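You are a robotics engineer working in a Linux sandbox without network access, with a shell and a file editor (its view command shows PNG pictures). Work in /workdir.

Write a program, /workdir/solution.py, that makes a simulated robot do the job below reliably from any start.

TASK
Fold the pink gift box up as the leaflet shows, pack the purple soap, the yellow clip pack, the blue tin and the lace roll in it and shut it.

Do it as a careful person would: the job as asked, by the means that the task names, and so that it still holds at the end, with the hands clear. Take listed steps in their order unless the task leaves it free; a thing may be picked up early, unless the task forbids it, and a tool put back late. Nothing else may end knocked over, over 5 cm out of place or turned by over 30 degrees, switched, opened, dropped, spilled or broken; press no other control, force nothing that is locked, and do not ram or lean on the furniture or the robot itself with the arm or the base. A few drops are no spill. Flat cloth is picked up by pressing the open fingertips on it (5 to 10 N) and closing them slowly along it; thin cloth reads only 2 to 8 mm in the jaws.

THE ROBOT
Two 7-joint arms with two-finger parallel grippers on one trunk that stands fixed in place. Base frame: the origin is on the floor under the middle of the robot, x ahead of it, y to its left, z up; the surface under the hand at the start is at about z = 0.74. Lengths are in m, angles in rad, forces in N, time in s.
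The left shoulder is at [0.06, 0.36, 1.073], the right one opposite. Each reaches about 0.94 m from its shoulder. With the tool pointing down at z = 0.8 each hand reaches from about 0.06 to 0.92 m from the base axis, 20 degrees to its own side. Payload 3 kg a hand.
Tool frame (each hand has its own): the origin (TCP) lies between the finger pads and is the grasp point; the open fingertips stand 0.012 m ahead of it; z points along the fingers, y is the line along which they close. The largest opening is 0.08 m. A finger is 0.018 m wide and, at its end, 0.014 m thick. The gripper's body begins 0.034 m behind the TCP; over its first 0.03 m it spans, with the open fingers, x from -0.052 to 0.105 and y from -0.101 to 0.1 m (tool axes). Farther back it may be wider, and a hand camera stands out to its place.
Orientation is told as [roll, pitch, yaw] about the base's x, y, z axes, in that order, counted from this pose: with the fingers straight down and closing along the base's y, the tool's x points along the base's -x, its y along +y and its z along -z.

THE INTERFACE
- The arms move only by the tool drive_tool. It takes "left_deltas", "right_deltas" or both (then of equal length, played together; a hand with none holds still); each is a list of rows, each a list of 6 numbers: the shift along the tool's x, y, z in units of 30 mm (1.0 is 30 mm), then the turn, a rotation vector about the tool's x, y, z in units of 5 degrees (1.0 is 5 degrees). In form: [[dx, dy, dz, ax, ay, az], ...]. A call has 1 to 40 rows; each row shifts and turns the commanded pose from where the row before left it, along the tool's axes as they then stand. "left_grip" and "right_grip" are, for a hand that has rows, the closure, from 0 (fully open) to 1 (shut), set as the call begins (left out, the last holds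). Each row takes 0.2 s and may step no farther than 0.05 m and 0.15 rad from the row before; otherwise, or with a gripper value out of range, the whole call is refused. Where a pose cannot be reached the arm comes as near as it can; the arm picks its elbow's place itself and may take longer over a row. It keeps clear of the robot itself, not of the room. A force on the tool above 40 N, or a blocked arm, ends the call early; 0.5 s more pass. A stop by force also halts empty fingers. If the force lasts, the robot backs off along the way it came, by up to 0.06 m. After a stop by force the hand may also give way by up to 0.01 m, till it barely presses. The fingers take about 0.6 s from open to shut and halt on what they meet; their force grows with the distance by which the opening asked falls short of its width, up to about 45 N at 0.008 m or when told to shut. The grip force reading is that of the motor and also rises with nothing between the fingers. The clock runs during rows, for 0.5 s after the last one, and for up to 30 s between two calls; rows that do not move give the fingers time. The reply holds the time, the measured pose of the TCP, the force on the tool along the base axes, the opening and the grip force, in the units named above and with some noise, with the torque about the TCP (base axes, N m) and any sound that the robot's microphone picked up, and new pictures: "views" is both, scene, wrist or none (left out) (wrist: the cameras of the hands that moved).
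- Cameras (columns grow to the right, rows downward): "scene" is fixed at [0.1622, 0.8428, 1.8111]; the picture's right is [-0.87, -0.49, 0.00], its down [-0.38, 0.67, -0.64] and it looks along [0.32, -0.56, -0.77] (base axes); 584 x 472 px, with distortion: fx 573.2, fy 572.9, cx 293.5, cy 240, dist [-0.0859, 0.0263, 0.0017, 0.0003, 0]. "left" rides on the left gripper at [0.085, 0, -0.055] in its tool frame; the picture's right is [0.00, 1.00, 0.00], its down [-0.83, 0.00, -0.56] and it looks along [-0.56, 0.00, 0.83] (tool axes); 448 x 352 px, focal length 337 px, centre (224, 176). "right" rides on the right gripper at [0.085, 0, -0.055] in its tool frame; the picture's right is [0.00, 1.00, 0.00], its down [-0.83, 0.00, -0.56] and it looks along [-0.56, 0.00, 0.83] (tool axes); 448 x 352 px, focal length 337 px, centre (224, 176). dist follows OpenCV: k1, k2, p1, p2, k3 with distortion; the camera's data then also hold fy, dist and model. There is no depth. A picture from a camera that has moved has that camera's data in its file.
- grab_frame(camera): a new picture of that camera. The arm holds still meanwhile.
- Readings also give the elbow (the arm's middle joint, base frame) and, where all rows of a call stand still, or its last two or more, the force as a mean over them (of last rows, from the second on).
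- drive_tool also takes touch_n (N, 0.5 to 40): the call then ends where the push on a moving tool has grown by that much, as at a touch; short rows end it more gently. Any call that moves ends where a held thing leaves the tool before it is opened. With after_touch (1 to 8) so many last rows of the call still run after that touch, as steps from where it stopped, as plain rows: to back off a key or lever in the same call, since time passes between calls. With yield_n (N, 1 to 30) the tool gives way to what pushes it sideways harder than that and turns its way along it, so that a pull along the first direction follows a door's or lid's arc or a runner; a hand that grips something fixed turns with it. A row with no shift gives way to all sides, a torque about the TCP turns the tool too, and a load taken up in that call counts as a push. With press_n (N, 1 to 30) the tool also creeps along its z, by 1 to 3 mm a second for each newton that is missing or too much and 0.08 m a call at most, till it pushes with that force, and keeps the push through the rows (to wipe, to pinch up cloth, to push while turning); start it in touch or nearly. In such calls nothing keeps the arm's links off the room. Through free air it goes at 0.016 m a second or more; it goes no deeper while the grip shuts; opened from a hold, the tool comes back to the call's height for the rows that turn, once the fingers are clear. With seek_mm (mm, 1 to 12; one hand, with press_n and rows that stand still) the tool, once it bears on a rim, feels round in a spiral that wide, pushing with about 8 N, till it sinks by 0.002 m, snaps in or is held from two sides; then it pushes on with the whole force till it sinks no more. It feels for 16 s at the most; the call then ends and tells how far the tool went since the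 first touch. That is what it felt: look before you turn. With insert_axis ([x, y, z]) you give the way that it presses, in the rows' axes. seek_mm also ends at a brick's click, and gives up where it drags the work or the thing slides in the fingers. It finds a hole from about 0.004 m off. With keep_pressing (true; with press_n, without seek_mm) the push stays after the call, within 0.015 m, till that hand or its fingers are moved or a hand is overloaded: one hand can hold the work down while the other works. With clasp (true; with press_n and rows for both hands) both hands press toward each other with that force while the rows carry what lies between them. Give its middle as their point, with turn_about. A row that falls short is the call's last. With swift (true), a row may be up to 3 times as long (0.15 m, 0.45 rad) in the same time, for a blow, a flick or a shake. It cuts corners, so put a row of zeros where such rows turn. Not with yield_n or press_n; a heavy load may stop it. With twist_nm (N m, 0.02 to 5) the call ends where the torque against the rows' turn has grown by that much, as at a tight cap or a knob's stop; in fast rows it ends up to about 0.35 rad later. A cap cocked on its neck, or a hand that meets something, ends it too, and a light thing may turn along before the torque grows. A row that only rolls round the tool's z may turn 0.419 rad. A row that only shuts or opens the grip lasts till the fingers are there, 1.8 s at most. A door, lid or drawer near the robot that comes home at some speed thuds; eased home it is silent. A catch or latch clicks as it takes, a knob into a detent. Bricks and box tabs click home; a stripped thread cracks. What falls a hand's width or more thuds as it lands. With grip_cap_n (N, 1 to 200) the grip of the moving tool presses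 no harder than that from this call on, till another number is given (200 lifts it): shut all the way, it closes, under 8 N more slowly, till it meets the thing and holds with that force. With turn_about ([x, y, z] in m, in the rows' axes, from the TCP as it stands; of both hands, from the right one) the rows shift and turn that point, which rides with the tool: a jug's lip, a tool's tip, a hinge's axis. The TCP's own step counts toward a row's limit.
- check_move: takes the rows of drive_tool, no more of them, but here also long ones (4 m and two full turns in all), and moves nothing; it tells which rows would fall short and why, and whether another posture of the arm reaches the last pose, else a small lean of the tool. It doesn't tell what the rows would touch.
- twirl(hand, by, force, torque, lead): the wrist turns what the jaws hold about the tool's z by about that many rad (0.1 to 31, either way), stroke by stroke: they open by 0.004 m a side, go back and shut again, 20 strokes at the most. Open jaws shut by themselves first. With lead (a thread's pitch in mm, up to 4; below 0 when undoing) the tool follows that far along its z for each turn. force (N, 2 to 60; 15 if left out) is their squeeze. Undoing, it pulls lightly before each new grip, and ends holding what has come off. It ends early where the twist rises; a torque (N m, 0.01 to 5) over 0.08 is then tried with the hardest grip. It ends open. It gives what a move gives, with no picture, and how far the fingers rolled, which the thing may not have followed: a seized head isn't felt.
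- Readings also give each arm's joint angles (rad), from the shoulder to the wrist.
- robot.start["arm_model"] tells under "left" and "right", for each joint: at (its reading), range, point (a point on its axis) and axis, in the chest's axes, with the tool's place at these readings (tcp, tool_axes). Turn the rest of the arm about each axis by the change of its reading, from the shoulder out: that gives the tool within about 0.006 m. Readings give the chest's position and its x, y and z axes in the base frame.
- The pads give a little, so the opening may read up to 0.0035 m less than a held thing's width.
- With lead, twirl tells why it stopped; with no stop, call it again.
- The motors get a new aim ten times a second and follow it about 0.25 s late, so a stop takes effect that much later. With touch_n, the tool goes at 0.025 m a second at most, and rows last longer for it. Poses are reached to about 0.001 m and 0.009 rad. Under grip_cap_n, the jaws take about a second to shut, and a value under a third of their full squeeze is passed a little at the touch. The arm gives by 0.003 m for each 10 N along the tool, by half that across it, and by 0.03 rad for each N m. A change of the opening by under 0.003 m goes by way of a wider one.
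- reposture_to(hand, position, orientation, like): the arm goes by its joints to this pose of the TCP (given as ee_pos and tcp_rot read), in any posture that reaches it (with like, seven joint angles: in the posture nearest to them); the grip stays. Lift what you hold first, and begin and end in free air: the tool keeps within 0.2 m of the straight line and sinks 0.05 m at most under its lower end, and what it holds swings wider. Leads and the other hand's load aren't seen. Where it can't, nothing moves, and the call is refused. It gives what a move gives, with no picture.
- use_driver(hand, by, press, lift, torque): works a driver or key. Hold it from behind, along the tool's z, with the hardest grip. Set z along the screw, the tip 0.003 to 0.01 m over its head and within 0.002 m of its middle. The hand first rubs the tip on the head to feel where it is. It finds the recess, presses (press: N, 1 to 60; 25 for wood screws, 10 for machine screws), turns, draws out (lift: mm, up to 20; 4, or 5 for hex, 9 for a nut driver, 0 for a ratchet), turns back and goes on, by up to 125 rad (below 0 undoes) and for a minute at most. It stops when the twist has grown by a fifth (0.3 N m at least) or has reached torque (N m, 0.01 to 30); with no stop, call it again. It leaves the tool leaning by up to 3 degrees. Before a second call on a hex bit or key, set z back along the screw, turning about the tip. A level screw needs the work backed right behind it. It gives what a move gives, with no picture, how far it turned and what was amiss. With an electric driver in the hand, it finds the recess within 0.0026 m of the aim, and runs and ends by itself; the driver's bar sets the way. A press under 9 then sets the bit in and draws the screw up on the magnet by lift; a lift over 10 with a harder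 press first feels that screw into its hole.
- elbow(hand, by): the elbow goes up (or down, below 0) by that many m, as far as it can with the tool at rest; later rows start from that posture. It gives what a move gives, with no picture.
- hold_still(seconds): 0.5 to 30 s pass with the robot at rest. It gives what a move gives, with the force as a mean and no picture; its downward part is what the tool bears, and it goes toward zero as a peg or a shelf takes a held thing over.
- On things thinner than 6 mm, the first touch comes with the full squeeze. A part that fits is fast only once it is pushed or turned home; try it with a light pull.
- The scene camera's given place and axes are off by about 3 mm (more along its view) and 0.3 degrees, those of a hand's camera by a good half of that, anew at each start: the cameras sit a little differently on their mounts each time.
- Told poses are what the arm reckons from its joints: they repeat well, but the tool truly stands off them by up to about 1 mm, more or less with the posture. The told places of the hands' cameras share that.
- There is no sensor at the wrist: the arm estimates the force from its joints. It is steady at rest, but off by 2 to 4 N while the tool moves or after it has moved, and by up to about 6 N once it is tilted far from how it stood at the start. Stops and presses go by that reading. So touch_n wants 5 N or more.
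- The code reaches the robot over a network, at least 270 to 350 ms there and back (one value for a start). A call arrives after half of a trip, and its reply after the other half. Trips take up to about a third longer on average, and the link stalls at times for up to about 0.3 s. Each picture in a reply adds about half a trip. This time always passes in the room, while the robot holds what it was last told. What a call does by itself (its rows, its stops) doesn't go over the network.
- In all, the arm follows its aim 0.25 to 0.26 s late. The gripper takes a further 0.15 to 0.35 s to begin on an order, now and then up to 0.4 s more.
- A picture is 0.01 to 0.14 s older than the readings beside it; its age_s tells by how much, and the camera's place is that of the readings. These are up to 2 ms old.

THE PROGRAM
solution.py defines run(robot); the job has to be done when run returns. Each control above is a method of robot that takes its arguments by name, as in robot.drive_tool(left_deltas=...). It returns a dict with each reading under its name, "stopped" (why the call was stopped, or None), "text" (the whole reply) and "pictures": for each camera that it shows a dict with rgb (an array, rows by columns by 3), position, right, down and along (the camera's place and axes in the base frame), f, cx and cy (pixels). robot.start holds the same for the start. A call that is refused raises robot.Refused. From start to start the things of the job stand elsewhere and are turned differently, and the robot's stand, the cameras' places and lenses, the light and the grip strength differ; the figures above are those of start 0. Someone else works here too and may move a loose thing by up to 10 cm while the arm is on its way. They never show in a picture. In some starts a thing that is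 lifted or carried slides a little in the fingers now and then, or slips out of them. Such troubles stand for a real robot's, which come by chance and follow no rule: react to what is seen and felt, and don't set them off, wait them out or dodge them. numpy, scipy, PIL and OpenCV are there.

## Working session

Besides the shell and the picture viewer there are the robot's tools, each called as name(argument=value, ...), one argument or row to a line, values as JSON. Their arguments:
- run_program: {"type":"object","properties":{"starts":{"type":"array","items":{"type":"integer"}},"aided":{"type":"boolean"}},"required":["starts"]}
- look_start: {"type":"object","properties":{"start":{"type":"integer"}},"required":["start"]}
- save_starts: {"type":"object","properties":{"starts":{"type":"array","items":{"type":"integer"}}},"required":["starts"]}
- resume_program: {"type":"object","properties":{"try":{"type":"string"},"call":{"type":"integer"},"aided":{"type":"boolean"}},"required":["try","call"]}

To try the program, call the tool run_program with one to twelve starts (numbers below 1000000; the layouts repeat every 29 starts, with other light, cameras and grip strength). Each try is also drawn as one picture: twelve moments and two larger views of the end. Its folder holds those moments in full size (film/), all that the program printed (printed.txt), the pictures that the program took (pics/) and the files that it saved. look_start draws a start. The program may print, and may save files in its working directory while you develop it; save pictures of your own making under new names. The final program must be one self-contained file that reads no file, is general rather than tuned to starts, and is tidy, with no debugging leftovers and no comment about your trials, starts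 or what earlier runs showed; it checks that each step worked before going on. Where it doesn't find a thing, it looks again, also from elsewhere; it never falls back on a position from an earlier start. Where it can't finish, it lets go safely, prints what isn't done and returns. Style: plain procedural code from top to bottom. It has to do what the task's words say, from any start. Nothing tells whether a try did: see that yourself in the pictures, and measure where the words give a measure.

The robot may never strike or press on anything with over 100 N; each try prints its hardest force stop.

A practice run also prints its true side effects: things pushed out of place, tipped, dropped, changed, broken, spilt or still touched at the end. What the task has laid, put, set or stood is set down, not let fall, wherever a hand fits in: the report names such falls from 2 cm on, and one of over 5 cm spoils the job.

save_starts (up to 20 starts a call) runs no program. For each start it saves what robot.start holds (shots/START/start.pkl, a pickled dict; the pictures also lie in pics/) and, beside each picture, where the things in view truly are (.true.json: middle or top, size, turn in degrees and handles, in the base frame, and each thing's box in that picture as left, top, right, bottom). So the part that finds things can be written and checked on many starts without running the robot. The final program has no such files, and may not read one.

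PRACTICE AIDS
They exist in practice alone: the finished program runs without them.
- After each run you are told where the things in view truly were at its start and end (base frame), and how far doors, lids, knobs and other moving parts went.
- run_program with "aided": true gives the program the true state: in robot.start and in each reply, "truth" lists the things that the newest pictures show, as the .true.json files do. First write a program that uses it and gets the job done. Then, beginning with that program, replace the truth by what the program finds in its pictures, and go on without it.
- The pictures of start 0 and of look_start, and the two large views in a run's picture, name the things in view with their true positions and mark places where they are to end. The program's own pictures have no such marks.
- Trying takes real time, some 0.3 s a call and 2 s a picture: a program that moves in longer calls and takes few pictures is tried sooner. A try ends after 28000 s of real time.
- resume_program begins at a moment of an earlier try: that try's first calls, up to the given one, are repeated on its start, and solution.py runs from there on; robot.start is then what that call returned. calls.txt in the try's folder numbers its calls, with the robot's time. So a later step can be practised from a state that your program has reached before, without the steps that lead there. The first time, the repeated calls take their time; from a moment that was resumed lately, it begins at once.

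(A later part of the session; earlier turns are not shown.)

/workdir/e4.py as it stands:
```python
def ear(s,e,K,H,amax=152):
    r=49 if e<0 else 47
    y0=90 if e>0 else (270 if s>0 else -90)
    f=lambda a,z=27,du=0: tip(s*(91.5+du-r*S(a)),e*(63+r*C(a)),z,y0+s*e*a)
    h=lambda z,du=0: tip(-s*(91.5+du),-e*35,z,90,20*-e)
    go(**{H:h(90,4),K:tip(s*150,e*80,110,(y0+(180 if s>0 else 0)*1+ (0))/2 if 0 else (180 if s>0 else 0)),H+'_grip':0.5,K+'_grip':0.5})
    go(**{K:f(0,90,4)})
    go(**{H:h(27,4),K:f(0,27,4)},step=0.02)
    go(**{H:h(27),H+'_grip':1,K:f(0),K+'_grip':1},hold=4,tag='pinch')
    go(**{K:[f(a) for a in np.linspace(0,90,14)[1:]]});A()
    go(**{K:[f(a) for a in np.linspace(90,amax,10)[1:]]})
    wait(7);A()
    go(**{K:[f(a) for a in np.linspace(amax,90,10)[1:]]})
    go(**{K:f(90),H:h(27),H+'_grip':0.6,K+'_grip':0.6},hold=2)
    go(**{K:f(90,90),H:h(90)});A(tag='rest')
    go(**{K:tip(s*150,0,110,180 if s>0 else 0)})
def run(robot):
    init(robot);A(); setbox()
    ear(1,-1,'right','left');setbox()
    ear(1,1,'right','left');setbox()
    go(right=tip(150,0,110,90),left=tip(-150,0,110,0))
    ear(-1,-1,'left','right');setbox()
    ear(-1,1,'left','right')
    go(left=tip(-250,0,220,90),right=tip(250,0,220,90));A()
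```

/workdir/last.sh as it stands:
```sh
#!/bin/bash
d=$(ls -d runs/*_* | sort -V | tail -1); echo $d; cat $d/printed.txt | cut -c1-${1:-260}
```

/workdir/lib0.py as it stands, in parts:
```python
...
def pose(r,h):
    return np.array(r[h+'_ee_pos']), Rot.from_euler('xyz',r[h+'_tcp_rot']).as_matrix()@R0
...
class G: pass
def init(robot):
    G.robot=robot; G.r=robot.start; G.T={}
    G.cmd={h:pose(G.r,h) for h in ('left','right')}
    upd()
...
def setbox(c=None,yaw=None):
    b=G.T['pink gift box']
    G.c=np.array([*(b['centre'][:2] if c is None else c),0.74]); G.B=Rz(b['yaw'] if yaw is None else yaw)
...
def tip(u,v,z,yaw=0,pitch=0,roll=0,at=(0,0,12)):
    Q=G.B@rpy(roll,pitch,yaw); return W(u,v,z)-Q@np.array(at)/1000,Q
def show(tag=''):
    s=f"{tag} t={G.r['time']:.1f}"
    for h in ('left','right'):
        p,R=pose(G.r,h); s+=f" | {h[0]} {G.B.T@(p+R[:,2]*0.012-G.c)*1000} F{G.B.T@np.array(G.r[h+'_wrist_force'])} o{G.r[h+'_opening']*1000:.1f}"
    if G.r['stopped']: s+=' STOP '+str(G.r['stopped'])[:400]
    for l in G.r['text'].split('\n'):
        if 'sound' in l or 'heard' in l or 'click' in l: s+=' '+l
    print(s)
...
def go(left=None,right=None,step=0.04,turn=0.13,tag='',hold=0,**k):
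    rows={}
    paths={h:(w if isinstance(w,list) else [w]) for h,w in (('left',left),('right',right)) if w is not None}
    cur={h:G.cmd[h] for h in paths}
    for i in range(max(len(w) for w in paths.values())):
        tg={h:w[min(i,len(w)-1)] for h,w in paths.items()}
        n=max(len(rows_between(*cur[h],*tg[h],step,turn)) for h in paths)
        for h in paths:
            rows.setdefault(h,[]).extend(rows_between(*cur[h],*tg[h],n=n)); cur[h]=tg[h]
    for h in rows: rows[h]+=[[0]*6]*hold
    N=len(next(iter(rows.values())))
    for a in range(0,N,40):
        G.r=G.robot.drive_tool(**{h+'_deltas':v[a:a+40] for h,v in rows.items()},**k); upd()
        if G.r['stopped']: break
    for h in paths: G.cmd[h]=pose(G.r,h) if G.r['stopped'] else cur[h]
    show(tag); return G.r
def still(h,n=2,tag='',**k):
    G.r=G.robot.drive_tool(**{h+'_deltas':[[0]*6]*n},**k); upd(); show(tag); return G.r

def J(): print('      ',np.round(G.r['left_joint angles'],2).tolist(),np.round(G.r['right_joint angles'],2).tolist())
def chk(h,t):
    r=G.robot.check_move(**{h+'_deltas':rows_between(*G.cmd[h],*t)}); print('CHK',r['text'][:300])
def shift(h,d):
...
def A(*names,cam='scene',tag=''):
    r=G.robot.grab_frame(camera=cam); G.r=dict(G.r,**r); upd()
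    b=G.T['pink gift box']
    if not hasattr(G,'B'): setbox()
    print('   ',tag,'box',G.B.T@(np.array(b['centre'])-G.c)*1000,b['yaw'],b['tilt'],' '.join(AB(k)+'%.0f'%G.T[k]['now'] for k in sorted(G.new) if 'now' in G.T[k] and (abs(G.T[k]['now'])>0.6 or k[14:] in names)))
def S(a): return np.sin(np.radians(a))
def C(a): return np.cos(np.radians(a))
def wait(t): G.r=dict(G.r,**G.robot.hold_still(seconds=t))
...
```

resume_program(
  try="016_start2",
  call=26,
  aided=true,
)

```text
start 2: the program ran to its end; ended at 195 s after 60 calls; force stops 6, the hardest at 55 N; side effects: none; picture: runs/018_start2/film.png
truly, at the start (base frame, m): pink gift box middle [0.531, 0.086, 0.741], turned -102.0 degrees; purple soap middle [0.638, -0.267, 0.757], turned 89.0 degrees; pink gift box inside top [0.533, 0.085, 0.743], turned -102.0 degrees; yellow clip pack middle [0.64, -0.183, 0.756], turned 89.0 degrees; blue tin middle [0.731, -0.184, 0.757], turned 89.0 degrees; lace roll middle [0.729, -0.268, 0.757], turned 89.0 degrees; pink gift box left back ear middle [0.644, 0.18, 0.741], turned to 0.0 degrees (shut 90.0, open 0.0); pink gift box left lid wing middle [0.729, 0.151, 0.741], turned to 0.0 degrees (shut 90.0, open 0.0); pink gift box back wall middle [0.62, 0.067, 0.741], turned to -0.0 degrees (shut 90.0, open 0.0); pink gift box left side middle [0.555, 0.199, 0.741], turned to 0.0 degrees (shut 90.0, open 0.0); pink gift box lid middle [0.704, 0.049, 0.741], turned to -0.0 degrees (shut 90.0, open 0.0); board of goods middle [0.682, -0.226, 0.744], turned 89.0 degrees; pink gift box right side middle [0.507, -0.028, 0.741], turned to 0.0 degrees (shut 90.0, open 0.0); pink gift box lid flap middle [0.784, 0.032, 0.741], turned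 to 0.0 degrees (shut 90.0, open 0.0); pink gift box left front ear middle [0.465, 0.218, 0.741], turned to -0.0 degrees (shut 90.0, open 0.0); pink gift box right back ear middle [0.596, -0.047, 0.741], turned to 0.0 degrees (shut 90.0, open 0.0)
truly, at the end (base frame, m): pink gift box middle [0.536, 0.088, 0.741], turned -103.0 degrees; purple soap middle [0.638, -0.267, 0.757], turned 89.0 degrees; yellow clip pack middle [0.64, -0.183, 0.756], turned 89.0 degrees; blue tin middle [0.731, -0.184, 0.757], turned 89.0 degrees; lace roll middle [0.729, -0.268, 0.757], turned 89.0 degrees; pink gift box right side middle [0.514, -0.005, 0.766], turned to 80.9 degrees (shut 90.0, open 0.0); pink gift box left side middle [0.558, 0.181, 0.766], turned to 81.2 degrees (shut 90.0, open 0.0); pink gift box right back ear middle [0.602, -0.026, 0.766], turned to -0.8 degrees (shut 90.0, open 0.0); pink gift box left back ear middle [0.613, 0.14, 0.77], turned to 90.2 degrees (shut 90.0, open 0.0); pink gift box left front ear middle [0.489, 0.167, 0.77], turned to 88.6 degrees (shut 90.0, open 0.0); board of goods middle [0.682, -0.226, 0.744], turned 89.0 degrees; pink gift box right lid wing middle [0.687, -0.056, 0.742], turned to 0.1 degrees (shut 90.0, open 0.0); pink gift box back wall middle [0.624, 0.067, 0.741], turned to 0.0 degrees (shut 90.0, open 0.0); pink gift box front wall middle [0.447, 0.109, 0.742], turned to 0.5 degrees (shut 90.0, open 0.0); pink gift box wall top middle [0.42, 0.116, 0.742], turned to -0.0 degrees (shut 90.0, open 0.0); pink gift box inner wall middle [0.393, 0.122, 0.742], turned to -0.0 degrees (shut 90.0, open 0.0)
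truly, parts that move: pink gift box left back ear turns from 90 (shut) to 0 (open) degrees: 0 at the start, -0.8 to 152.2 on the way, 90.2 at the end; pink gift box left lid wing turns from 90 (shut) to 0 (open) degrees: 0 at the start, 0 to 0.2 on the way, 0.2 at the end; pink gift box back wall turns from 90 (shut) to 0 (open) degrees: -0 at the start, -0.8 to 0.1 on the way, 0 at the end; pink gift box left side turns from 90 (shut) to 0 (open) degrees: 0 at the start, 0 to 91.1 on the way, 81.2 at the end; pink gift box lid turns from 90 (shut) to 0 (open) degrees: -0 at the start, -0 to 0.1 on the way, -0 at the end; pink gift box right side turns from 90 (shut) to 0 (open) degrees: 0 at the start, 0 to 90.4 on the way, 80.9 at the end; pink gift box lid flap turns from 90 (shut) to 0 (open) degrees: 0 at the start, 0 to 0 on the way, -0 at the end; pink gift box left front ear turns from 90 (shut) to 0 (open) degrees: -0 at the start, -0.8 to 149.5 on the way, 88.6 at the end
.7 | l [ -97.1 -109.9   24.8] F[-0.3  3.4 -1.6] o39.7 | r [96.4 32.9 24.7] F[ 0.3 -0.8  0.5] o40.0
pinch t=136.5 | l [ -93.7 -109.8   25.2] F[ 0.3  1.7 -1.1] o2.8 | r [92.7 33.6 24.7] F[ 0.4 -0.9  0.9] o2.6
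 t=139.9 | l [-44.7 -61.8  25.8] F[-4.6 -4.9 -1.6] o2.8 | r [93.9 34.1 25. ] F[3.8 1.6 0.7] o2.6
     box [1.  0.2 2. ] -103.0 0 LBE=-1 LFE=90 LS=89 RBE=-1 RFE=38 RS=90
 t=143.1 | l [-68.5 -19.9  26.4] F[-1.8 -8.5 -0.8] o2.8 | r [93.3 35.6 25.6] F[ 2.5  4.7 -0.4] o2.6
     box [0.6 2.2 2. ] -103.0 1 BW=-1 LBE=-1 LFE=150 LS=88 RBE=-1 RFE=38 RS=90
 t=154.0 | l [-45.4 -61.9  25.7] F[-3.1 -1.  -0.4] o2.8 | r [93.1 33.6 24.8] F[2.9 1.6 0.6] o2.6
 t=155.8 | l [-45.  -61.8  26.7] F[ 0.4 -0.  -2.7] o31.7 | r [92.3 32.9 24.9] F[ 0.8 -0.7 -0.2] o31.6
 t=157.0 | l [-45.2 -62.3  89.2] F[-0.2  0.7 -1.9] o31.7 | r [92.9 33.6 87.5] F[-0.6 -1.1 -0.8] o31.6
    rest box [0. 0. 2.] -103.0 0 LBE=-1 LFE=89 LS=81 RBE=-1 RFE=38 RS=81
 t=159.2 | l [-151.2    1.8  109.5] F[-1.   0.6 -1.1] o31.7 | r [92.8 33.8 87.8] F[-0.3 -1.4 -0.4] o31.6
 t=161.3 | l [-149.7   81.6  110.9] F[ 0.2  0.  -2.1] o39.7 | r [ 96.3 -36.1  89.4] F[ 0.  -0.1 -0.1] o39.6
 t=164.7 | l [-94.6 110.9  92.7] F[-0.4 -0.7 -1.8] o39.7 | r [ 96.1 -35.9  89.3] F[-0.2 -0.3  0.2] o39.6
 t=166.3 | l [-94.1 112.3  30. ] F[ 0.5 -0.1 -0.7] o39.7 | r [ 95.7 -37.1  26.4] F[-0.7 -1.2  1.2] o39.6
pinch t=168.1 | l [-91.3 112.3  30. ] F[-1.8  0.1 -0.7] o2.3 | r [ 92.4 -37.   25.9] F[ 0.3 -2.   0.8] o2.8
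 t=171.6 | l [-42.6  64.   29.2] F[ 1.6 -2.   0.5] o2.3 | r [ 91.4 -36.8  26.2] F[-2.2  2.2  1.1] o2.6
     box [-1.2  0.7  2. ] -103.0 0 LBE=90 LFE=89 LS=90 RBE=-1 RFE=38 RS=89
 t=174.7 | l [-68.   22.5  29.5] F[ 2.6 -0.8  1.4] o2.3 | r [ 91.7 -36.3  26.1] F[-1.6  1.7  0.5] o2.6
     box [-0.4  1.9  2. ] -104.0 0 LBE=152 LFE=89 LS=91 RBE=-1 RFE=38 RS=89
 t=185.6 | l [-42.9  63.6  29.8] F[ 1.9 -2.5 -0.2] o2.3 | r [ 91.3 -36.9  26.2] F[-2.3  0.4  0.2] o2.6
 t=187.4 | l [-42.9  63.8  28.8] F[ 0.9  1.9 -0.4] o32.3 | r [ 91.4 -36.8  26.2] F[ 0.9 -0.8  0.5] o31.6
 t=188.6 | l [-43.5  62.6  91.6] F[-0.  -0.8 -3. ] o32.3 | r [ 92.  -36.2  88.7] F[-0.1  0.5  0.5] o31.6
    rest box [-1.2  0.7  1. ] -103.0 0 LBE=90 LFE=89 LS=81 RBE=-1 RFE=38 RS=81
 t=190.9 | l [-150.1    1.   111. ] F[ 0.7 -0.4 -1.6] o32.3 | r [ 91.8 -36.3  88.8] F[-0.5  0.7  0.4] o31.6
 t=194.3 | l [-250.9    1.2  220.6] F[ 0.8 -1.6 -0.3] o32.3 | r [250.4  -0.  218.8] F[-0.8  0.6 -0.4] o31.6
     box [-1.2  0.7  1. ] -103.0 0 LBE=90 LFE=89 LS=81 RBE=-1 RFE=38 RS=81
```

```bash
cd /workdir && ./last.sh 160 | head -36
```

```text
runs/018_start2
     box [0. 0. 1.] -102.0 0 LBE=-1 LFE=-1 LS=81 RBE=-1 RFE=-1 RS=81
 t=71.6 | l [-96.   35.1  89.3] F[-0.8  0.8 -2.2] o40.0 | r [149.6 -80.2 110.6] F[-0.2  1.2  1.2] o40.0
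 t=75.1 | l [-96.2  35.3  89.4] F[-1.1 -0.7 -2.1] o40.0 | r [  95.  -112.5   90.9] F[0.4 1.6 1. ] o40.0
 t=76.8 | l [-96.5  35.3  26.4] F[-2.3  1.8 -1.1] o40.0 | r [  95.3 -112.8   28.3] F[0.2 0.1 0.7] o40.0
pinch t=78.9 | l [-92.1  34.8  26.4] F[-1.3 -0.4 -1.5] o2.6 | r [  91.6 -112.    27.8] F[ 1.  -0.9  0.2] o2.6
 t=82.3 | l [-92.1  34.9  26.6] F[ 1.2  2.4 -1.1] o2.6 | r [ 42.5 -67.1  27.8] F[0.  0.3 0.7] o2.5
     box [-1.2  0.8  2. ] -102.0 0 LBE=-1 LFE=-1 LS=90 RBE=-1 RFE=85 RS=90
 t=83.8 | l [-92.1  34.9  26.5] F[-0.1  2.4 -1.3] o2.6 | r [ 42.6 -66.9  27.8] F[0.4 0.2 0.9] o2.5
     box [-1.2  0.8  2. ] -102.0 0 LBE=-1 LFE=-1 LS=90 RBE=-1 RFE=85 RS=90
 t=94.8 | l [-91.9  35.   26.5] F[-2.   1.  -0.3] o2.8 | r [  72.8 -107.9   28. ] F[0.1 0.9 2.1] o2.4
 t=96.6 | l [-92.   34.9  26.4] F[-1.3 -0.5 -0.9] o31.7 | r [  72.7 -107.9   28. ] F[-1.   0.3  1.8] o32.4
 t=97.8 | l [-92.   34.8  89.6] F[-0.5 -0.8 -1.2] o31.7 | r [  73.5 -107.2   90.4] F[-0.   0.6 -0.5] o32.4
    rest box [-1.2  0.8  2. ] -102.0 0 LBE=-1 LFE=-1 LS=81 RFE=38 RS=81
 t=99.7 | l [-91.9  35.   89.6] F[ 1.3  0.8 -2.5] o31.7 | r [ 63.4 -35.5 102.6] F[0.6 0.5 0.1] o32.4
 t=102.4 | l [-101.3   19.6   90.1] F[-2.  -0.4 -0.6] o39.7 | r [ 41.8 -35.  100.3] F[-0.7  1.2  0.8] o40.4 STOP stopped in row 4 (right hand): the force on the
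 t=104.1 | l [-95.1  27.9  94.7] F[ 1.3 -1.2 -0.7] o39.7 | r [ 36.6 -36.7 101.9] F[-1.5 -0.3  1.2] o40.4 STOP stopped in row 4 (left hand): the force on the too
 t=105.6 | l [-92.1  30.1  91.1] F[-0.9  1.8 -1. ] o39.7 | r [ 32.1 -41.4  96.1] F[-0.1 -0.7  0. ] o40.4 STOP stopped in row 4 (left hand): the force on the too
pinch t=106.9 | l [-92.5  30.7  89.1] F[ 3.5 -0.4 -3. ] o0.0 | r [ 30.  -42.4  92.8] F[-0.4 -0.1  0.9] o0.0 STOP stopped in row 3 (right hand): the arm was bloc
 t=108.2 | l [-93.2  34.5  89.6] F[-0.1  0.3 -1.9] o0.0 | r [ 30.5 -38.1  91.7] F[-0.6  0.4 -0.3] o0.0 STOP stopped in row 3 (left hand): the arm was blocked (f
     box [0. 0. 2.] -102.0 0 LBE=-1 LFE=-1 LS=81 RBE=-1 RFE=38 RS=81
 t=109.7 | l [-94.2  34.5  89.4] F[ 0.6  0.6 -3. ] o0.0 | r [ 30.4 -38.   91.3] F[-0.4 -0.6  0.3] o0.0 STOP stopped in row 1 (left hand): the arm was blocked (a
     box [0. 0. 2.] -102.0 0 LBE=-1 LFE=-1 LS=81 RBE=-1 RFE=38 RS=81
 t=119.1 | l [-96.5  35.6  88. ] F[ 1.   2.  -1.1] o0.0 | r [ 30.8 -34.5  87.6] F[ 0.5  0.1 -0.1] o0.0 STOP stopped in row 2 (right hand): the force on the tool
 t=120.7 | l [-101.2   35.9   79.7] F[-0.2  1.1 -1.8] o23.8 | r [ 25.2 -33.3  77.1] F[ 0.6  1.6 -0.9] o32.0 STOP stopped in row 3 (left hand): the force on the 
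 t=121.9 | l [-102.5   33.3   84.5] F[-1.3 -0.2 -1.8] o23.8 | r [ 18.  -39.7  81.9] F[ 0.1 -0.4  0.3] o32.0 STOP stopped in row 3 (left hand): the force on the 
    rest box [0. 0. 2.] -102.0 0 LBE=-1 LFE=-1 LS=81 RBE=-1 RFE=38 RS=81
 t=124.2 | l [-102.1   34.4   84.2] F[-0.6  0.9 -1.2] o23.8 | r [150.6  -1.  108.3] F[-0.4  0.4 -0.2] o32.0
 t=128.1 | l [-150.5    1.5  108.6] F[-0.6  0.2 -2.2] o23.8 | r [150.5  -1.3 108.5] F[0.6 0.7 0.7] o32.0
 t=129.5 | l [-151.8  -78.7  108.4] F[-1.2 -1.  -0.2] o39.7 | r [96.8 34.  88.2] F[0.8 0.1 1.9] o40.0
 t=133.0 | l [ -97.8 -110.7   87.4] F[-0.8 -0.6 -0.4] o39.7 | r [96.4 34.4 88. ] F[0.9 0.7 0.3] o40.0
 t=134.7 | l [ -97.1 -109.9   24.8] F[-0.3  3.4 -1.6] o39.7 | r [96.4 32.9 24.7] F[ 0.3 -0.8  0.5] o40.0
pinch t=136.5 | l [ -93.7 -109.8   25.2] F[ 0.3  1.7 -1.1] o2.8 | r [92.7 33.6 24.7] F[ 0.4 -0.9  0.9] o2.6
 t=139.9 | l [-44.7 -61.8  25.8] F[-4.6 -4.9 -1.6] o2.8 | r [93.9 34.1 25. ] F[3.8 1.6 0.7] o2.6
     box [1.  0.2 2. ] -103.0 0 LBE=-1 LFE=90 LS=89 RBE=-1 RFE=38 RS=90
 t=143.1 | l [-68.5 -19.9  26.4] F[-1.8 -8.5 -0.8] o2.8 | r [93.3 35.6 25.6] F[ 2.5  4.7 -0.4] o2.6
```

```bash
cd /workdir && python3 - <<'EOF'
s=open('lib0.py').read()
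s=s.replace("""    for h in paths: G.cmd[h]=pose(G.r,h) if G.r['stopped'] else cur[h]
    show(tag); return G.r""","""    for h in paths: G.cmd[h]=pose(G.r,h) if G.r['stopped'] else cur[h]
    show(tag)
    for h in paths:
        p,R=pose(G.r,h)
        if np.linalg.norm(p-G.cmd[h][0])>0.014 or Rot.from_matrix(R.T@G.cmd[h][1]).magnitude()>0.08:
            print('SHORT',h,G.r['text'][:900]); raise SystemExit
    if G.r['stopped'] and 'touch_n' not in k: print(G.r['text'][:900]); raise SystemExit
    return G.r""")
open('lib0.py','w').write(s)
EOF
cat lib0.py e4.py > solution.py; python3 -c "
import pickle
d=pickle.load(open('shots/2/start.pkl','rb'));print(d['arm_model'])"
```

```text
{'left': {'at': [0.26773, 0.2145, 0.07191, 1.78024, -0.01676, 1.14755, 0.3454], 'range': [[-2.86234, 2.86234], [-1.72788, 1.72788], [-2.86234, 2.86234], [0.10472, 3.03687], [-2.86234, 2.86234], [-0.57596, 3.12414], [-3.64774, 2.07694]], 'point': [[0.06, 0.36, 0.0], [0.06, 0.36, 0.0], [0.1248, 0.3422, 0.3088], [0.2008, 0.3152, 0.2913], [0.5627, 0.1867, 0.2088], [0.5627, 0.1867, 0.2088], [0.6455, 0.1569, 0.1018]], 'axis': [[0.0, 0.0, -1.0], [0.2646, 0.9644, 0.0], [-0.2052, 0.0563, -0.9771], [0.3316, 0.9433, -0.0153], [-0.8581, 0.3083, 0.4107], [0.3381, 0.9411, 0.0], [0.0, 0.0, 1.0]], 'slides': [False, False, False, False, False, False, False], 'tcp': [0.6455, 0.1569, 0.0018], 'tool_axes': [[-1.0, -0.0005, 0.0], [-0.0005, 1.0, 0.0], [0.0, 0.0, -1.0]]}, 'right': {'at': [0.10681, -0.31957, 0.10856, 2.51694, 0.04346, 0.9444, 0.18378], 'range': [[-2.86234, 2.86234], [-1.72788, 1.72788], [-2.86234, 2.86234], [0.10472, 3.03687], [-2.86234, 2.86234], [-0.57596, 3.12414], [-3.64774, 2.07694]], 'point': [[0.06, -0.36, 0.0], [0.06, -0.36, 0.0], [-0.0387, -0.3706, 0.3], [0.0378, -0.3534, 0.3258], [0.3902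, -0.2838, 0.1669], [0.3902, -0.2838, 0.1669], [0.4765, -0.2676, 0.0598]], 'axis': [[0.0, 0.0, 1.0], [-0.1066, 0.9943, 0.0], [-0.3123, -0.0335, 0.9494], [-0.2083, 0.9775, -0.0341], [0.7954, 0.1491, -0.5875], [-0.1834, 0.983, 0.001], [-0.0017, 0.0007, -1.0]], 'slides': [False, False, False, False, False, False, False], 'tcp': [0.4763, -0.2675, -0.0402], 'tool_axes': [[-1.0, -0.0008, 0.0017], [-0.0008, 1.0, 0.0007], [-0.0017, 0.0007, -1.0]]}}
```

resume_program(
  try="016_start2",
  call=26,
  aided=true,
)

```text
start 2: the program ran to its end; ended at 82 s after 6 calls; force stops 0; side effects: gift box right front ear is still touched; gift box left side is still touched; picture: runs/019_start2/film.png
truly, at the start (base frame, m): pink gift box middle [0.531, 0.086, 0.741], turned -102.0 degrees; purple soap middle [0.638, -0.267, 0.757], turned 89.0 degrees; pink gift box inside top [0.533, 0.085, 0.743], turned -102.0 degrees; yellow clip pack middle [0.64, -0.183, 0.756], turned 89.0 degrees; blue tin middle [0.731, -0.184, 0.757], turned 89.0 degrees; lace roll middle [0.729, -0.268, 0.757], turned 89.0 degrees; pink gift box left back ear middle [0.644, 0.18, 0.741], turned to 0.0 degrees (shut 90.0, open 0.0); pink gift box left lid wing middle [0.729, 0.151, 0.741], turned to 0.0 degrees (shut 90.0, open 0.0); pink gift box back wall middle [0.62, 0.067, 0.741], turned to -0.0 degrees (shut 90.0, open 0.0); pink gift box left side middle [0.555, 0.199, 0.741], turned to 0.0 degrees (shut 90.0, open 0.0); pink gift box lid middle [0.704, 0.049, 0.741], turned to -0.0 degrees (shut 90.0, open 0.0); board of goods middle [0.682, -0.226, 0.744], turned 89.0 degrees; pink gift box right side middle [0.507, -0.028, 0.741], turned to 0.0 degrees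 (shut 90.0, open 0.0); pink gift box lid flap middle [0.784, 0.032, 0.741], turned to 0.0 degrees (shut 90.0, open 0.0); pink gift box left front ear middle [0.465, 0.218, 0.741], turned to -0.0 degrees (shut 90.0, open 0.0); pink gift box right back ear middle [0.596, -0.047, 0.741], turned to 0.0 degrees (shut 90.0, open 0.0)
truly, at the end (base frame, m): pink gift box middle [0.534, 0.086, 0.742], turned -102.0 degrees; pink gift box inside top [0.536, 0.086, 0.743], turned -102.0 degrees; yellow clip pack middle [0.64, -0.183, 0.756], turned 89.0 degrees; lace roll middle [0.729, -0.268, 0.757], turned 89.0 degrees; pink gift box right front ear middle [0.456, 0.039, 0.766], turned to 84.6 degrees (shut 90.0, open 0.0); pink gift box left side middle [0.554, 0.176, 0.766], turned to 90.0 degrees (shut 90.0, open 0.0); pink gift box left back ear middle [0.642, 0.157, 0.766], turned to -0.8 degrees (shut 90.0, open 0.0); pink gift box front wall middle [0.445, 0.106, 0.742], turned to 0.1 degrees (shut 90.0, open 0.0); pink gift box wall top middle [0.418, 0.112, 0.742], turned to -0.0 degrees (shut 90.0, open 0.0); pink gift box right side middle [0.515, -0.003, 0.766], turned to 89.6 degrees (shut 90.0, open 0.0); pink gift box inner wall middle [0.391, 0.117, 0.742], turned to -0.0 degrees (shut 90.0, open 0.0); pink gift box back wall middle [0.623, 0.067, 0.742], turned to -0.1 degrees (shut 90.0, open 0.0); pink gift box left front ear middle [0.463, 0.196, 0.766], turned to -0.8 degrees (shut 90.0, open 0.0); pink gift box right back ear middle [0.603, -0.023, 0.766], turned to -0.8 degrees (shut 90.0, open 0.0); pink gift box lid middle [0.707, 0.049, 0.742], turned to 0.0 degrees (shut 90.0, open 0.0); pink gift box right lid wing middle [0.688, -0.055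, 0.742], turned to 0.0 degrees (shut 90.0, open 0.0)
truly, parts that move: pink gift box left back ear turns from 90 (shut) to 0 (open) degrees: 0 at the start, -0.8 to 0 on the way, -0.8 at the end; pink gift box left lid wing turns from 90 (shut) to 0 (open) degrees: 0 at the start, 0 to 0 on the way, 0 at the end; pink gift box back wall turns from 90 (shut) to 0 (open) degrees: -0 at the start, -0.1 to -0 on the way, -0.1 at the end; pink gift box left side turns from 90 (shut) to 0 (open) degrees: 0 at the start, 0 to 90 on the way, 90 at the end; pink gift box lid turns from 90 (shut) to 0 (open) degrees: -0 at the start, -0 to -0 on the way, 0 at the end; pink gift box right side turns from 90 (shut) to 0 (open) degrees: 0 at the start, 0 to 89.6 on the way, 89.6 at the end; pink gift box lid flap turns from 90 (shut) to 0 (open) degrees: 0 at the start, 0 to 0 on the way, -0 at the end; pink gift box left front ear turns from 90 (shut) to 0 (open) degrees: -0 at the start, -0.8 to -0 on the way, -0.8 at the end
     box [0. 0. 1.] -102.0 0 LBE=-1 LFE=-1 LS=81 RBE=-1 RFE=-1 RS=81
 t=71.6 | l [-96.1  34.9  89.9] F[-0.7  0.5 -2.1] o40.0 | r [149.9 -80.5 110.6] F[-0.3  0.9  1.3] o40.0
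 t=75.1 | l [-96.1  35.1  89.8] F[-1.3 -0.3 -2.2] o40.0 | r [  95.5 -112.    90.9] F[0.6 1.5 1.1] o40.0
 t=76.7 | l [-95.8  35.3  27.5] F[-0.9  1.3 -0.7] o40.0 | r [  95.1 -112.3   28.6] F[-0.3 -0.4  1. ] o40.0
pinch t=78.6 | l [-91.9  34.7  26.8] F[-0.  -1.4 -0.8] o2.6 | r [  91.6 -112.2   28.3] F[ 0.9 -0.2 -0.4] o2.4
 t=82.1 | l [-91.7  34.7  26.9] F[-0.2  0.5  1.2] o2.6 | r [ 43.2 -67.3  28.4] F[-0.7  0.3  1.6] o2.5
SHORT right time: 82.1
left_ee_pos: [0.591, 0.1676, 0.7782]
left_tcp_rot: [0.003, 0.351, -0.213]
left_wrist_force: [0.5, 0.1, 1.2]
left_ft_torque: [-0.12, 0.24, -0.01]
left_opening: 0.0026
left_grasp_force: 34.5
left_joint angles: [0.403, 0.679, -0.07, 1.843, 0.103, 0.972, 0.054]
left_elbow: [0.304, 0.2621, 1.267]
right_ee_pos: [0.4592, 0.0577, 0.7804]
right_tcp_rot: [0.005, -0.005, 1.45]
right_wrist_force: [0.4, 0.6, 1.6]
right_ft_torque: [0.04, -0.16, 0.01]
right_opening: 0.0025
right_grasp_force: 34.4
right_joint angles: [0.785, 0.579, 0.021, 2.093, -0.009, 0.469, -0.639]
right_elbow: [0.23, -0.1882, 1.2917]
right hand out of reach, approached as far as the arm can: row 13 (row 13: the arm would meet the other arm; short by 0.004 m and 0.087 rad)
right joints allow a turn about the tool's z of: [0.175, -2.269]
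chest position: [0.0, -0.0001, 1.073]
chest axes: [[1.0, 0.0, 0.0], [0.0, 1.0, 0.0], [0
```

```bash
cd /workdir
cat >> lib0.py <<'EOF'
HB=np.array([[-20,20,-100,100,-110,-34],[-52,-20,-20,20,-80,-45],[80,105,-12,12,-77,-52],[20,85,-8,8,-95,-70],[-44,44,-44,44,-220,-107],[-9,9,-24,24,-34,12]],float)
def _pts(b,s=7):
    g=np.stack(np.meshgrid(*[np.linspace(b[2*i],b[2*i+1],int((b[2*i+1]-b[2*i])/s)+2) for i in range(3)],indexing='ij'),-1)
    m=np.zeros(g.shape[:3],bool); m[[0,-1]]=m[:,[0,-1]]=m[:,:,[0,-1]]=True
    return g[m]
HP=np.vstack([_pts(b) for b in HB])
def clear(a,b):
    P=(HP@a[1].T+(a[0]-b[0])*1000)@b[1]
    c=(HB[:,0::2]+HB[:,1::2])/2; h=(HB[:,1::2]-HB[:,0::2])/2
    d=np.abs(P[:,None]-c)-h
    return (np.linalg.norm(np.maximum(d,0),axis=2)+np.minimum(d.max(2),0)).min()
EOF
cat > tmp/c1.py <<'EOF'
exec(open('lib0.py').read())
G.c=np.zeros(3);G.B=np.eye(3)
s,e=1,-1;r=49;y0=270
f=lambda a,z=27,du=0: tip(s*(91.5+du-r*S(a)),e*(63+r*C(a)),z,y0+s*e*a)
for v,p,ro in ((35,20,0),(40,22,0),(40,22,10),(40,22,-10),(42,25,10),(42,25,-10),(38,20,-15),(38,20,15)):
    h=tip(-91.5-26*S(abs(ro)),v,27,90,p,ro)
    print(v,p,ro,np.array([clear(f(a),h) for a in range(0,153,8)]).round().astype(int))
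EOF
python3 tmp/c1.py
```

```text
35 20 0 [82 77 70 65 56 51 40 29 22 16  9 11 24 35 39 29 24 26 26 24]
40 22 0 [86 81 73 68 61 53 47 35 28 23 15 12 24 36 46 35 29 31 31 29]
40 22 10 [81 75 67 62 55 47 42 31 23 19 11  7 16 27 40 34 27 27 28 26]
40 22 -10 [100  95  88  83  74  66  54  45  40  33  24  27  39  51  53  45  42  44  43  43]
42 25 10 [84 80 70 65 58 50 46 34 27 22 15  9 18 30 43 38 31 30 32 30]
42 25 -10 [103  99  91  86  78  71  59  50  44  38  29  29  39  53  58  50  46  48  48  46]
38 20 -15 [106 100  94  88  78  65  54  47  42  34  28  34  47  59  53  47  47  48  47  48]
38 20 15 [75 69 60 54 48 39 37 28 19 14  8  2  7 18 31 31 22 21 22 21]
```

```bash
cd /workdir && cat > tmp/lay.py <<'EOF'
import json,glob,numpy as np,pickle
def truth(i):
    T={}
    for f in glob.glob(f'shots/{i}/pics/*.true.json'):
        d=json.load(open(f))
        for t in (d if isinstance(d,list) else d['things']): T[t['name']]=t
    return T
if __name__=='__main__':
  for i in range(29):
    T=truth(i); b=T.get('pink gift box'); g=T.get('board of goods'); l=T.get('box leaflet')
    s=f"{i:2d} box {b['centre'][0]:.2f} {b['centre'][1]:.2f} {b['yaw']:5.0f}" if b else f'{i} none'
    if g:
        a=np.radians(g['yaw']);R=np.array([[np.cos(a),-np.sin(a)],[np.sin(a),np.cos(a)]])
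        c=np.array([[x,y] for x in(-.085,.085) for y in(-.095,.095)])@R.T+g['centre'][:2]
        s+=f" | board {g['centre'][0]:.2f} {g['centre'][1]:.2f} {g['yaw']:5.0f} x {c[:,0].min():.2f}..{c[:,0].max():.2f} ymax {c[:,1].max():.2f}"
    if l: s+=f" | leaflet {l['centre'][0]:.2f} {l['centre'][1]:.2f} {l['yaw']} foot {l['centre'][0]-.0965:.2f}"
    r=pickle.load(open(f'shots/{i}/start.pkl','rb'))
    s+=f" | chest {r['chest position'][2]:.3f}"
    print(s)
EOF
python3 tmp/lay.py
```

```text
 0 box 0.49 0.18   -12 | board 0.68 -0.12   -89 x 0.58..0.78 ymax -0.04 | chest 1.073
 1 box 0.55 0.06   -19 | board 0.72 -0.26   -38 x 0.59..0.84 ymax -0.13 | chest 1.073
 2 box 0.53 0.09  -102 | board 0.68 -0.23    89 x 0.59..0.78 ymax -0.14 | chest 1.073
 3 box 0.55 0.09    32 | board 0.56 -0.32  -176 x 0.46..0.65 ymax -0.21 | leaflet 0.87 0.10 -88.0 foot 0.77 | chest 1.073
 4 box 0.57 0.20    85 | chest 1.073
 5 box 0.62 0.11   -26 | chest 1.073
 6 box 0.42 0.02   -61 | board 0.43 -0.29   -53 x 0.31..0.56 ymax -0.16 | leaflet 0.87 0.02 -93.0 foot 0.78 | chest 1.073
 7 box 0.58 0.21     1 | board 0.62 -0.10    61 x 0.49..0.74 ymax 0.02 | chest 1.073
 8 box 0.42 0.19   -63 | board 0.50 -0.10   125 x 0.37..0.63 ymax 0.03 | chest 1.073
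 9 box 0.55 0.18   119 | chest 1.073
10 box 0.47 0.23   -75 | board 0.51 -0.20  -132 x 0.38..0.63 ymax -0.07 | chest 1.073
11 box 0.51 0.13   -24 | board 0.41 -0.25    88 x 0.32..0.51 ymax -0.16 | chest 1.073
12 box 0.44 0.16   -88 | board 0.61 -0.13    55 x 0.48..0.74 ymax -0.00 | chest 1.073
13 box 0.50 0.16   -20 | board 0.60 -0.18    14 x 0.49..0.70 ymax -0.07 | chest 1.073
14 box 0.48 0.29    13 | chest 1.073
15 box 0.60 0.23   -49 | board 0.62 -0.05   -61 x 0.50..0.75 ymax 0.07 | chest 1.073
16 box 0.45 0.18   162 | board 0.57 -0.20   -87 x 0.47..0.67 ymax -0.11 | leaflet 0.91 0.14 -94.0 foot 0.81 | chest 1.073
17 box 0.63 0.22    13 | board 0.56 -0.20    45 x 0.43..0.69 ymax -0.07 | chest 1.073
18 box 0.62 0.09    82 | chest 1.073
19 box 0.41 0.10   -78 | chest 1.073
20 box 0.51 0.32    51 | board 0.47 -0.15  -161 x 0.36..0.58 ymax -0.03 | chest 1.073
21 box 0.61 0.08    28 | board 0.51 -0.26   102 x 0.40..0.62 ymax -0.16 | chest 1.073
22 box 0.64 0.16   -30 | board 0.60 -0.19   173 x 0.51..0.70 ymax -0.09 | chest 1.073
23 box 0.65 0.08    82 | board 0.53 -0.26   -99 x 0.42..0.63 ymax -0.16 | chest 1.073
24 box 0.53 0.22   179 | chest 1.073
25 box 0.45 0.18   -32 | board 0.50 -0.13   -46 x 0.37..0.63 ymax -0.01 | chest 1.073
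26 box 0.52 0.23    -6 | board 0.50 -0.14  -121 x 0.37..0.62 ymax -0.02 | chest 1.073
27 box 0.52 0.24   -86 | board 0.52 -0.11    15 x 0.42..0.63 ymax 0.00 | chest 1.073
28 box 0.47 0.17   -99 | chest 1.073
```

View /workdir/tmp/m0.png

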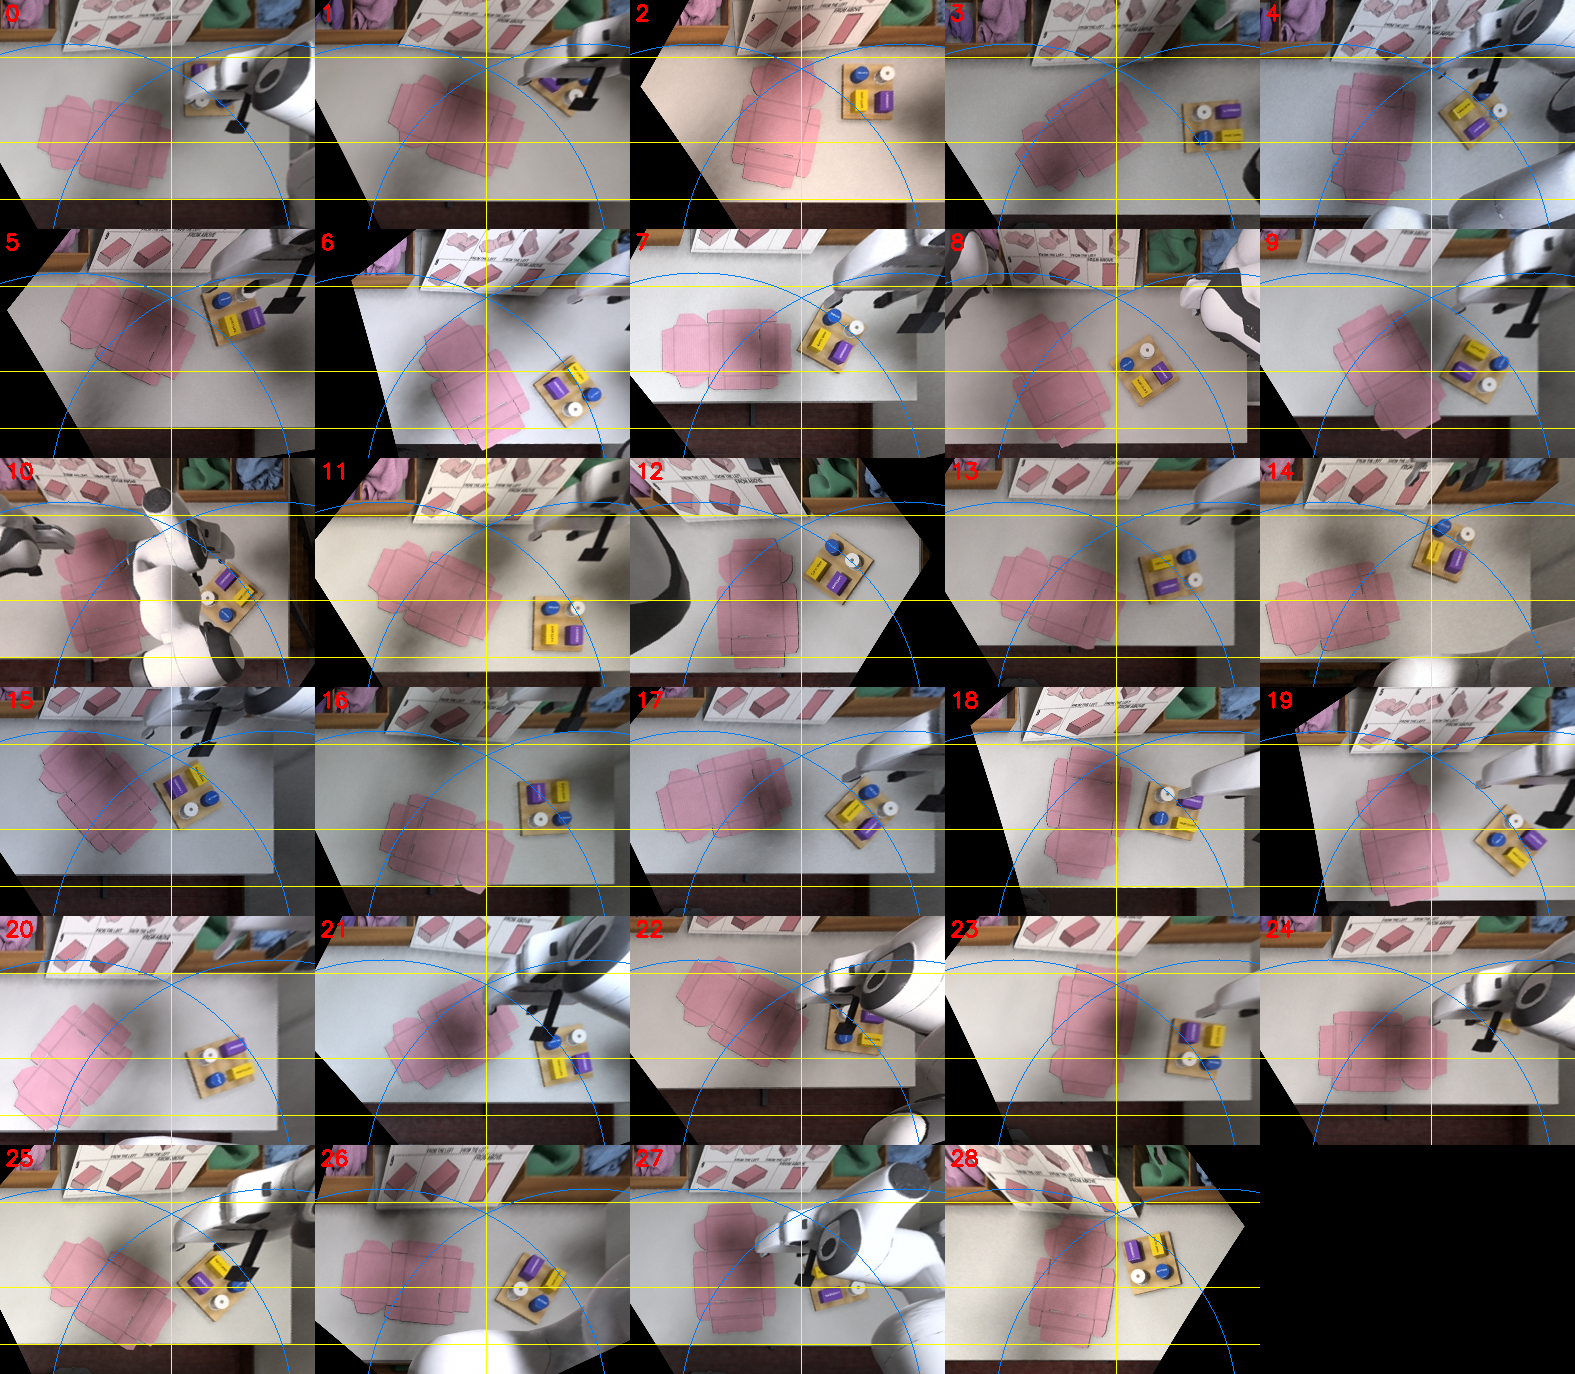

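```bash
cd /workdir && cat > e4.py <<'EOF'
def ear(s,e,K,H,amax=152):
    r=49 if e<0 else 47
    y0=90 if e>0 else (270 if s>0 else -90)
    f=lambda a,z=27,du=0: tip(s*(91.5+du-r*S(a)),e*(63+r*C(a)),z,y0+s*e*a)
    h=lambda z: tip(-s*(91.5+(z-1.5)*np.tan(np.radians(10))),-e*40,z,90,22*-e,-10*s)
    go(**{H:h(90),K:tip(s*170,e*80,110,180 if s>0 else 0),H+'_grip':0.5,K+'_grip':0.5})
    go(**{K:f(0,90,4)})
    go(**{H:h(27),K:f(0,27,4)},step=0.02)
    go(**{H:h(27),H+'_grip':1,K:f(0),K+'_grip':1},hold=4,tag='pinch')
    go(**{K:[f(a) for a in np.linspace(0,amax,23)[1:]]})
    wait(7)
    go(**{K:[f(a) for a in np.linspace(amax,90,10)[1:]]})
    go(**{K:f(90),H:h(27),H+'_grip':0.6,K+'_grip':0.6},hold=2)
    go(**{K:f(90,90),H:h(90)})
    go(**{K:tip(s*170,0,110,180 if s>0 else 0)});A(tag='rest')
def run(robot):
    init(robot);A(); setbox()
    ear(1,-1,'right','left');setbox()
    ear(1,1,'right','left');setbox()
    go(right=tip(170,0,110,90),left=tip(-170,0,110,0))
    ear(-1,-1,'left','right');setbox()
    ear(-1,1,'left','right')
    go(left=tip(-200,0,150,0),right=tip(200,0,150,90));A()
EOF
cat lib0.py e4.py > solution.py
```

```text
(no output)
```

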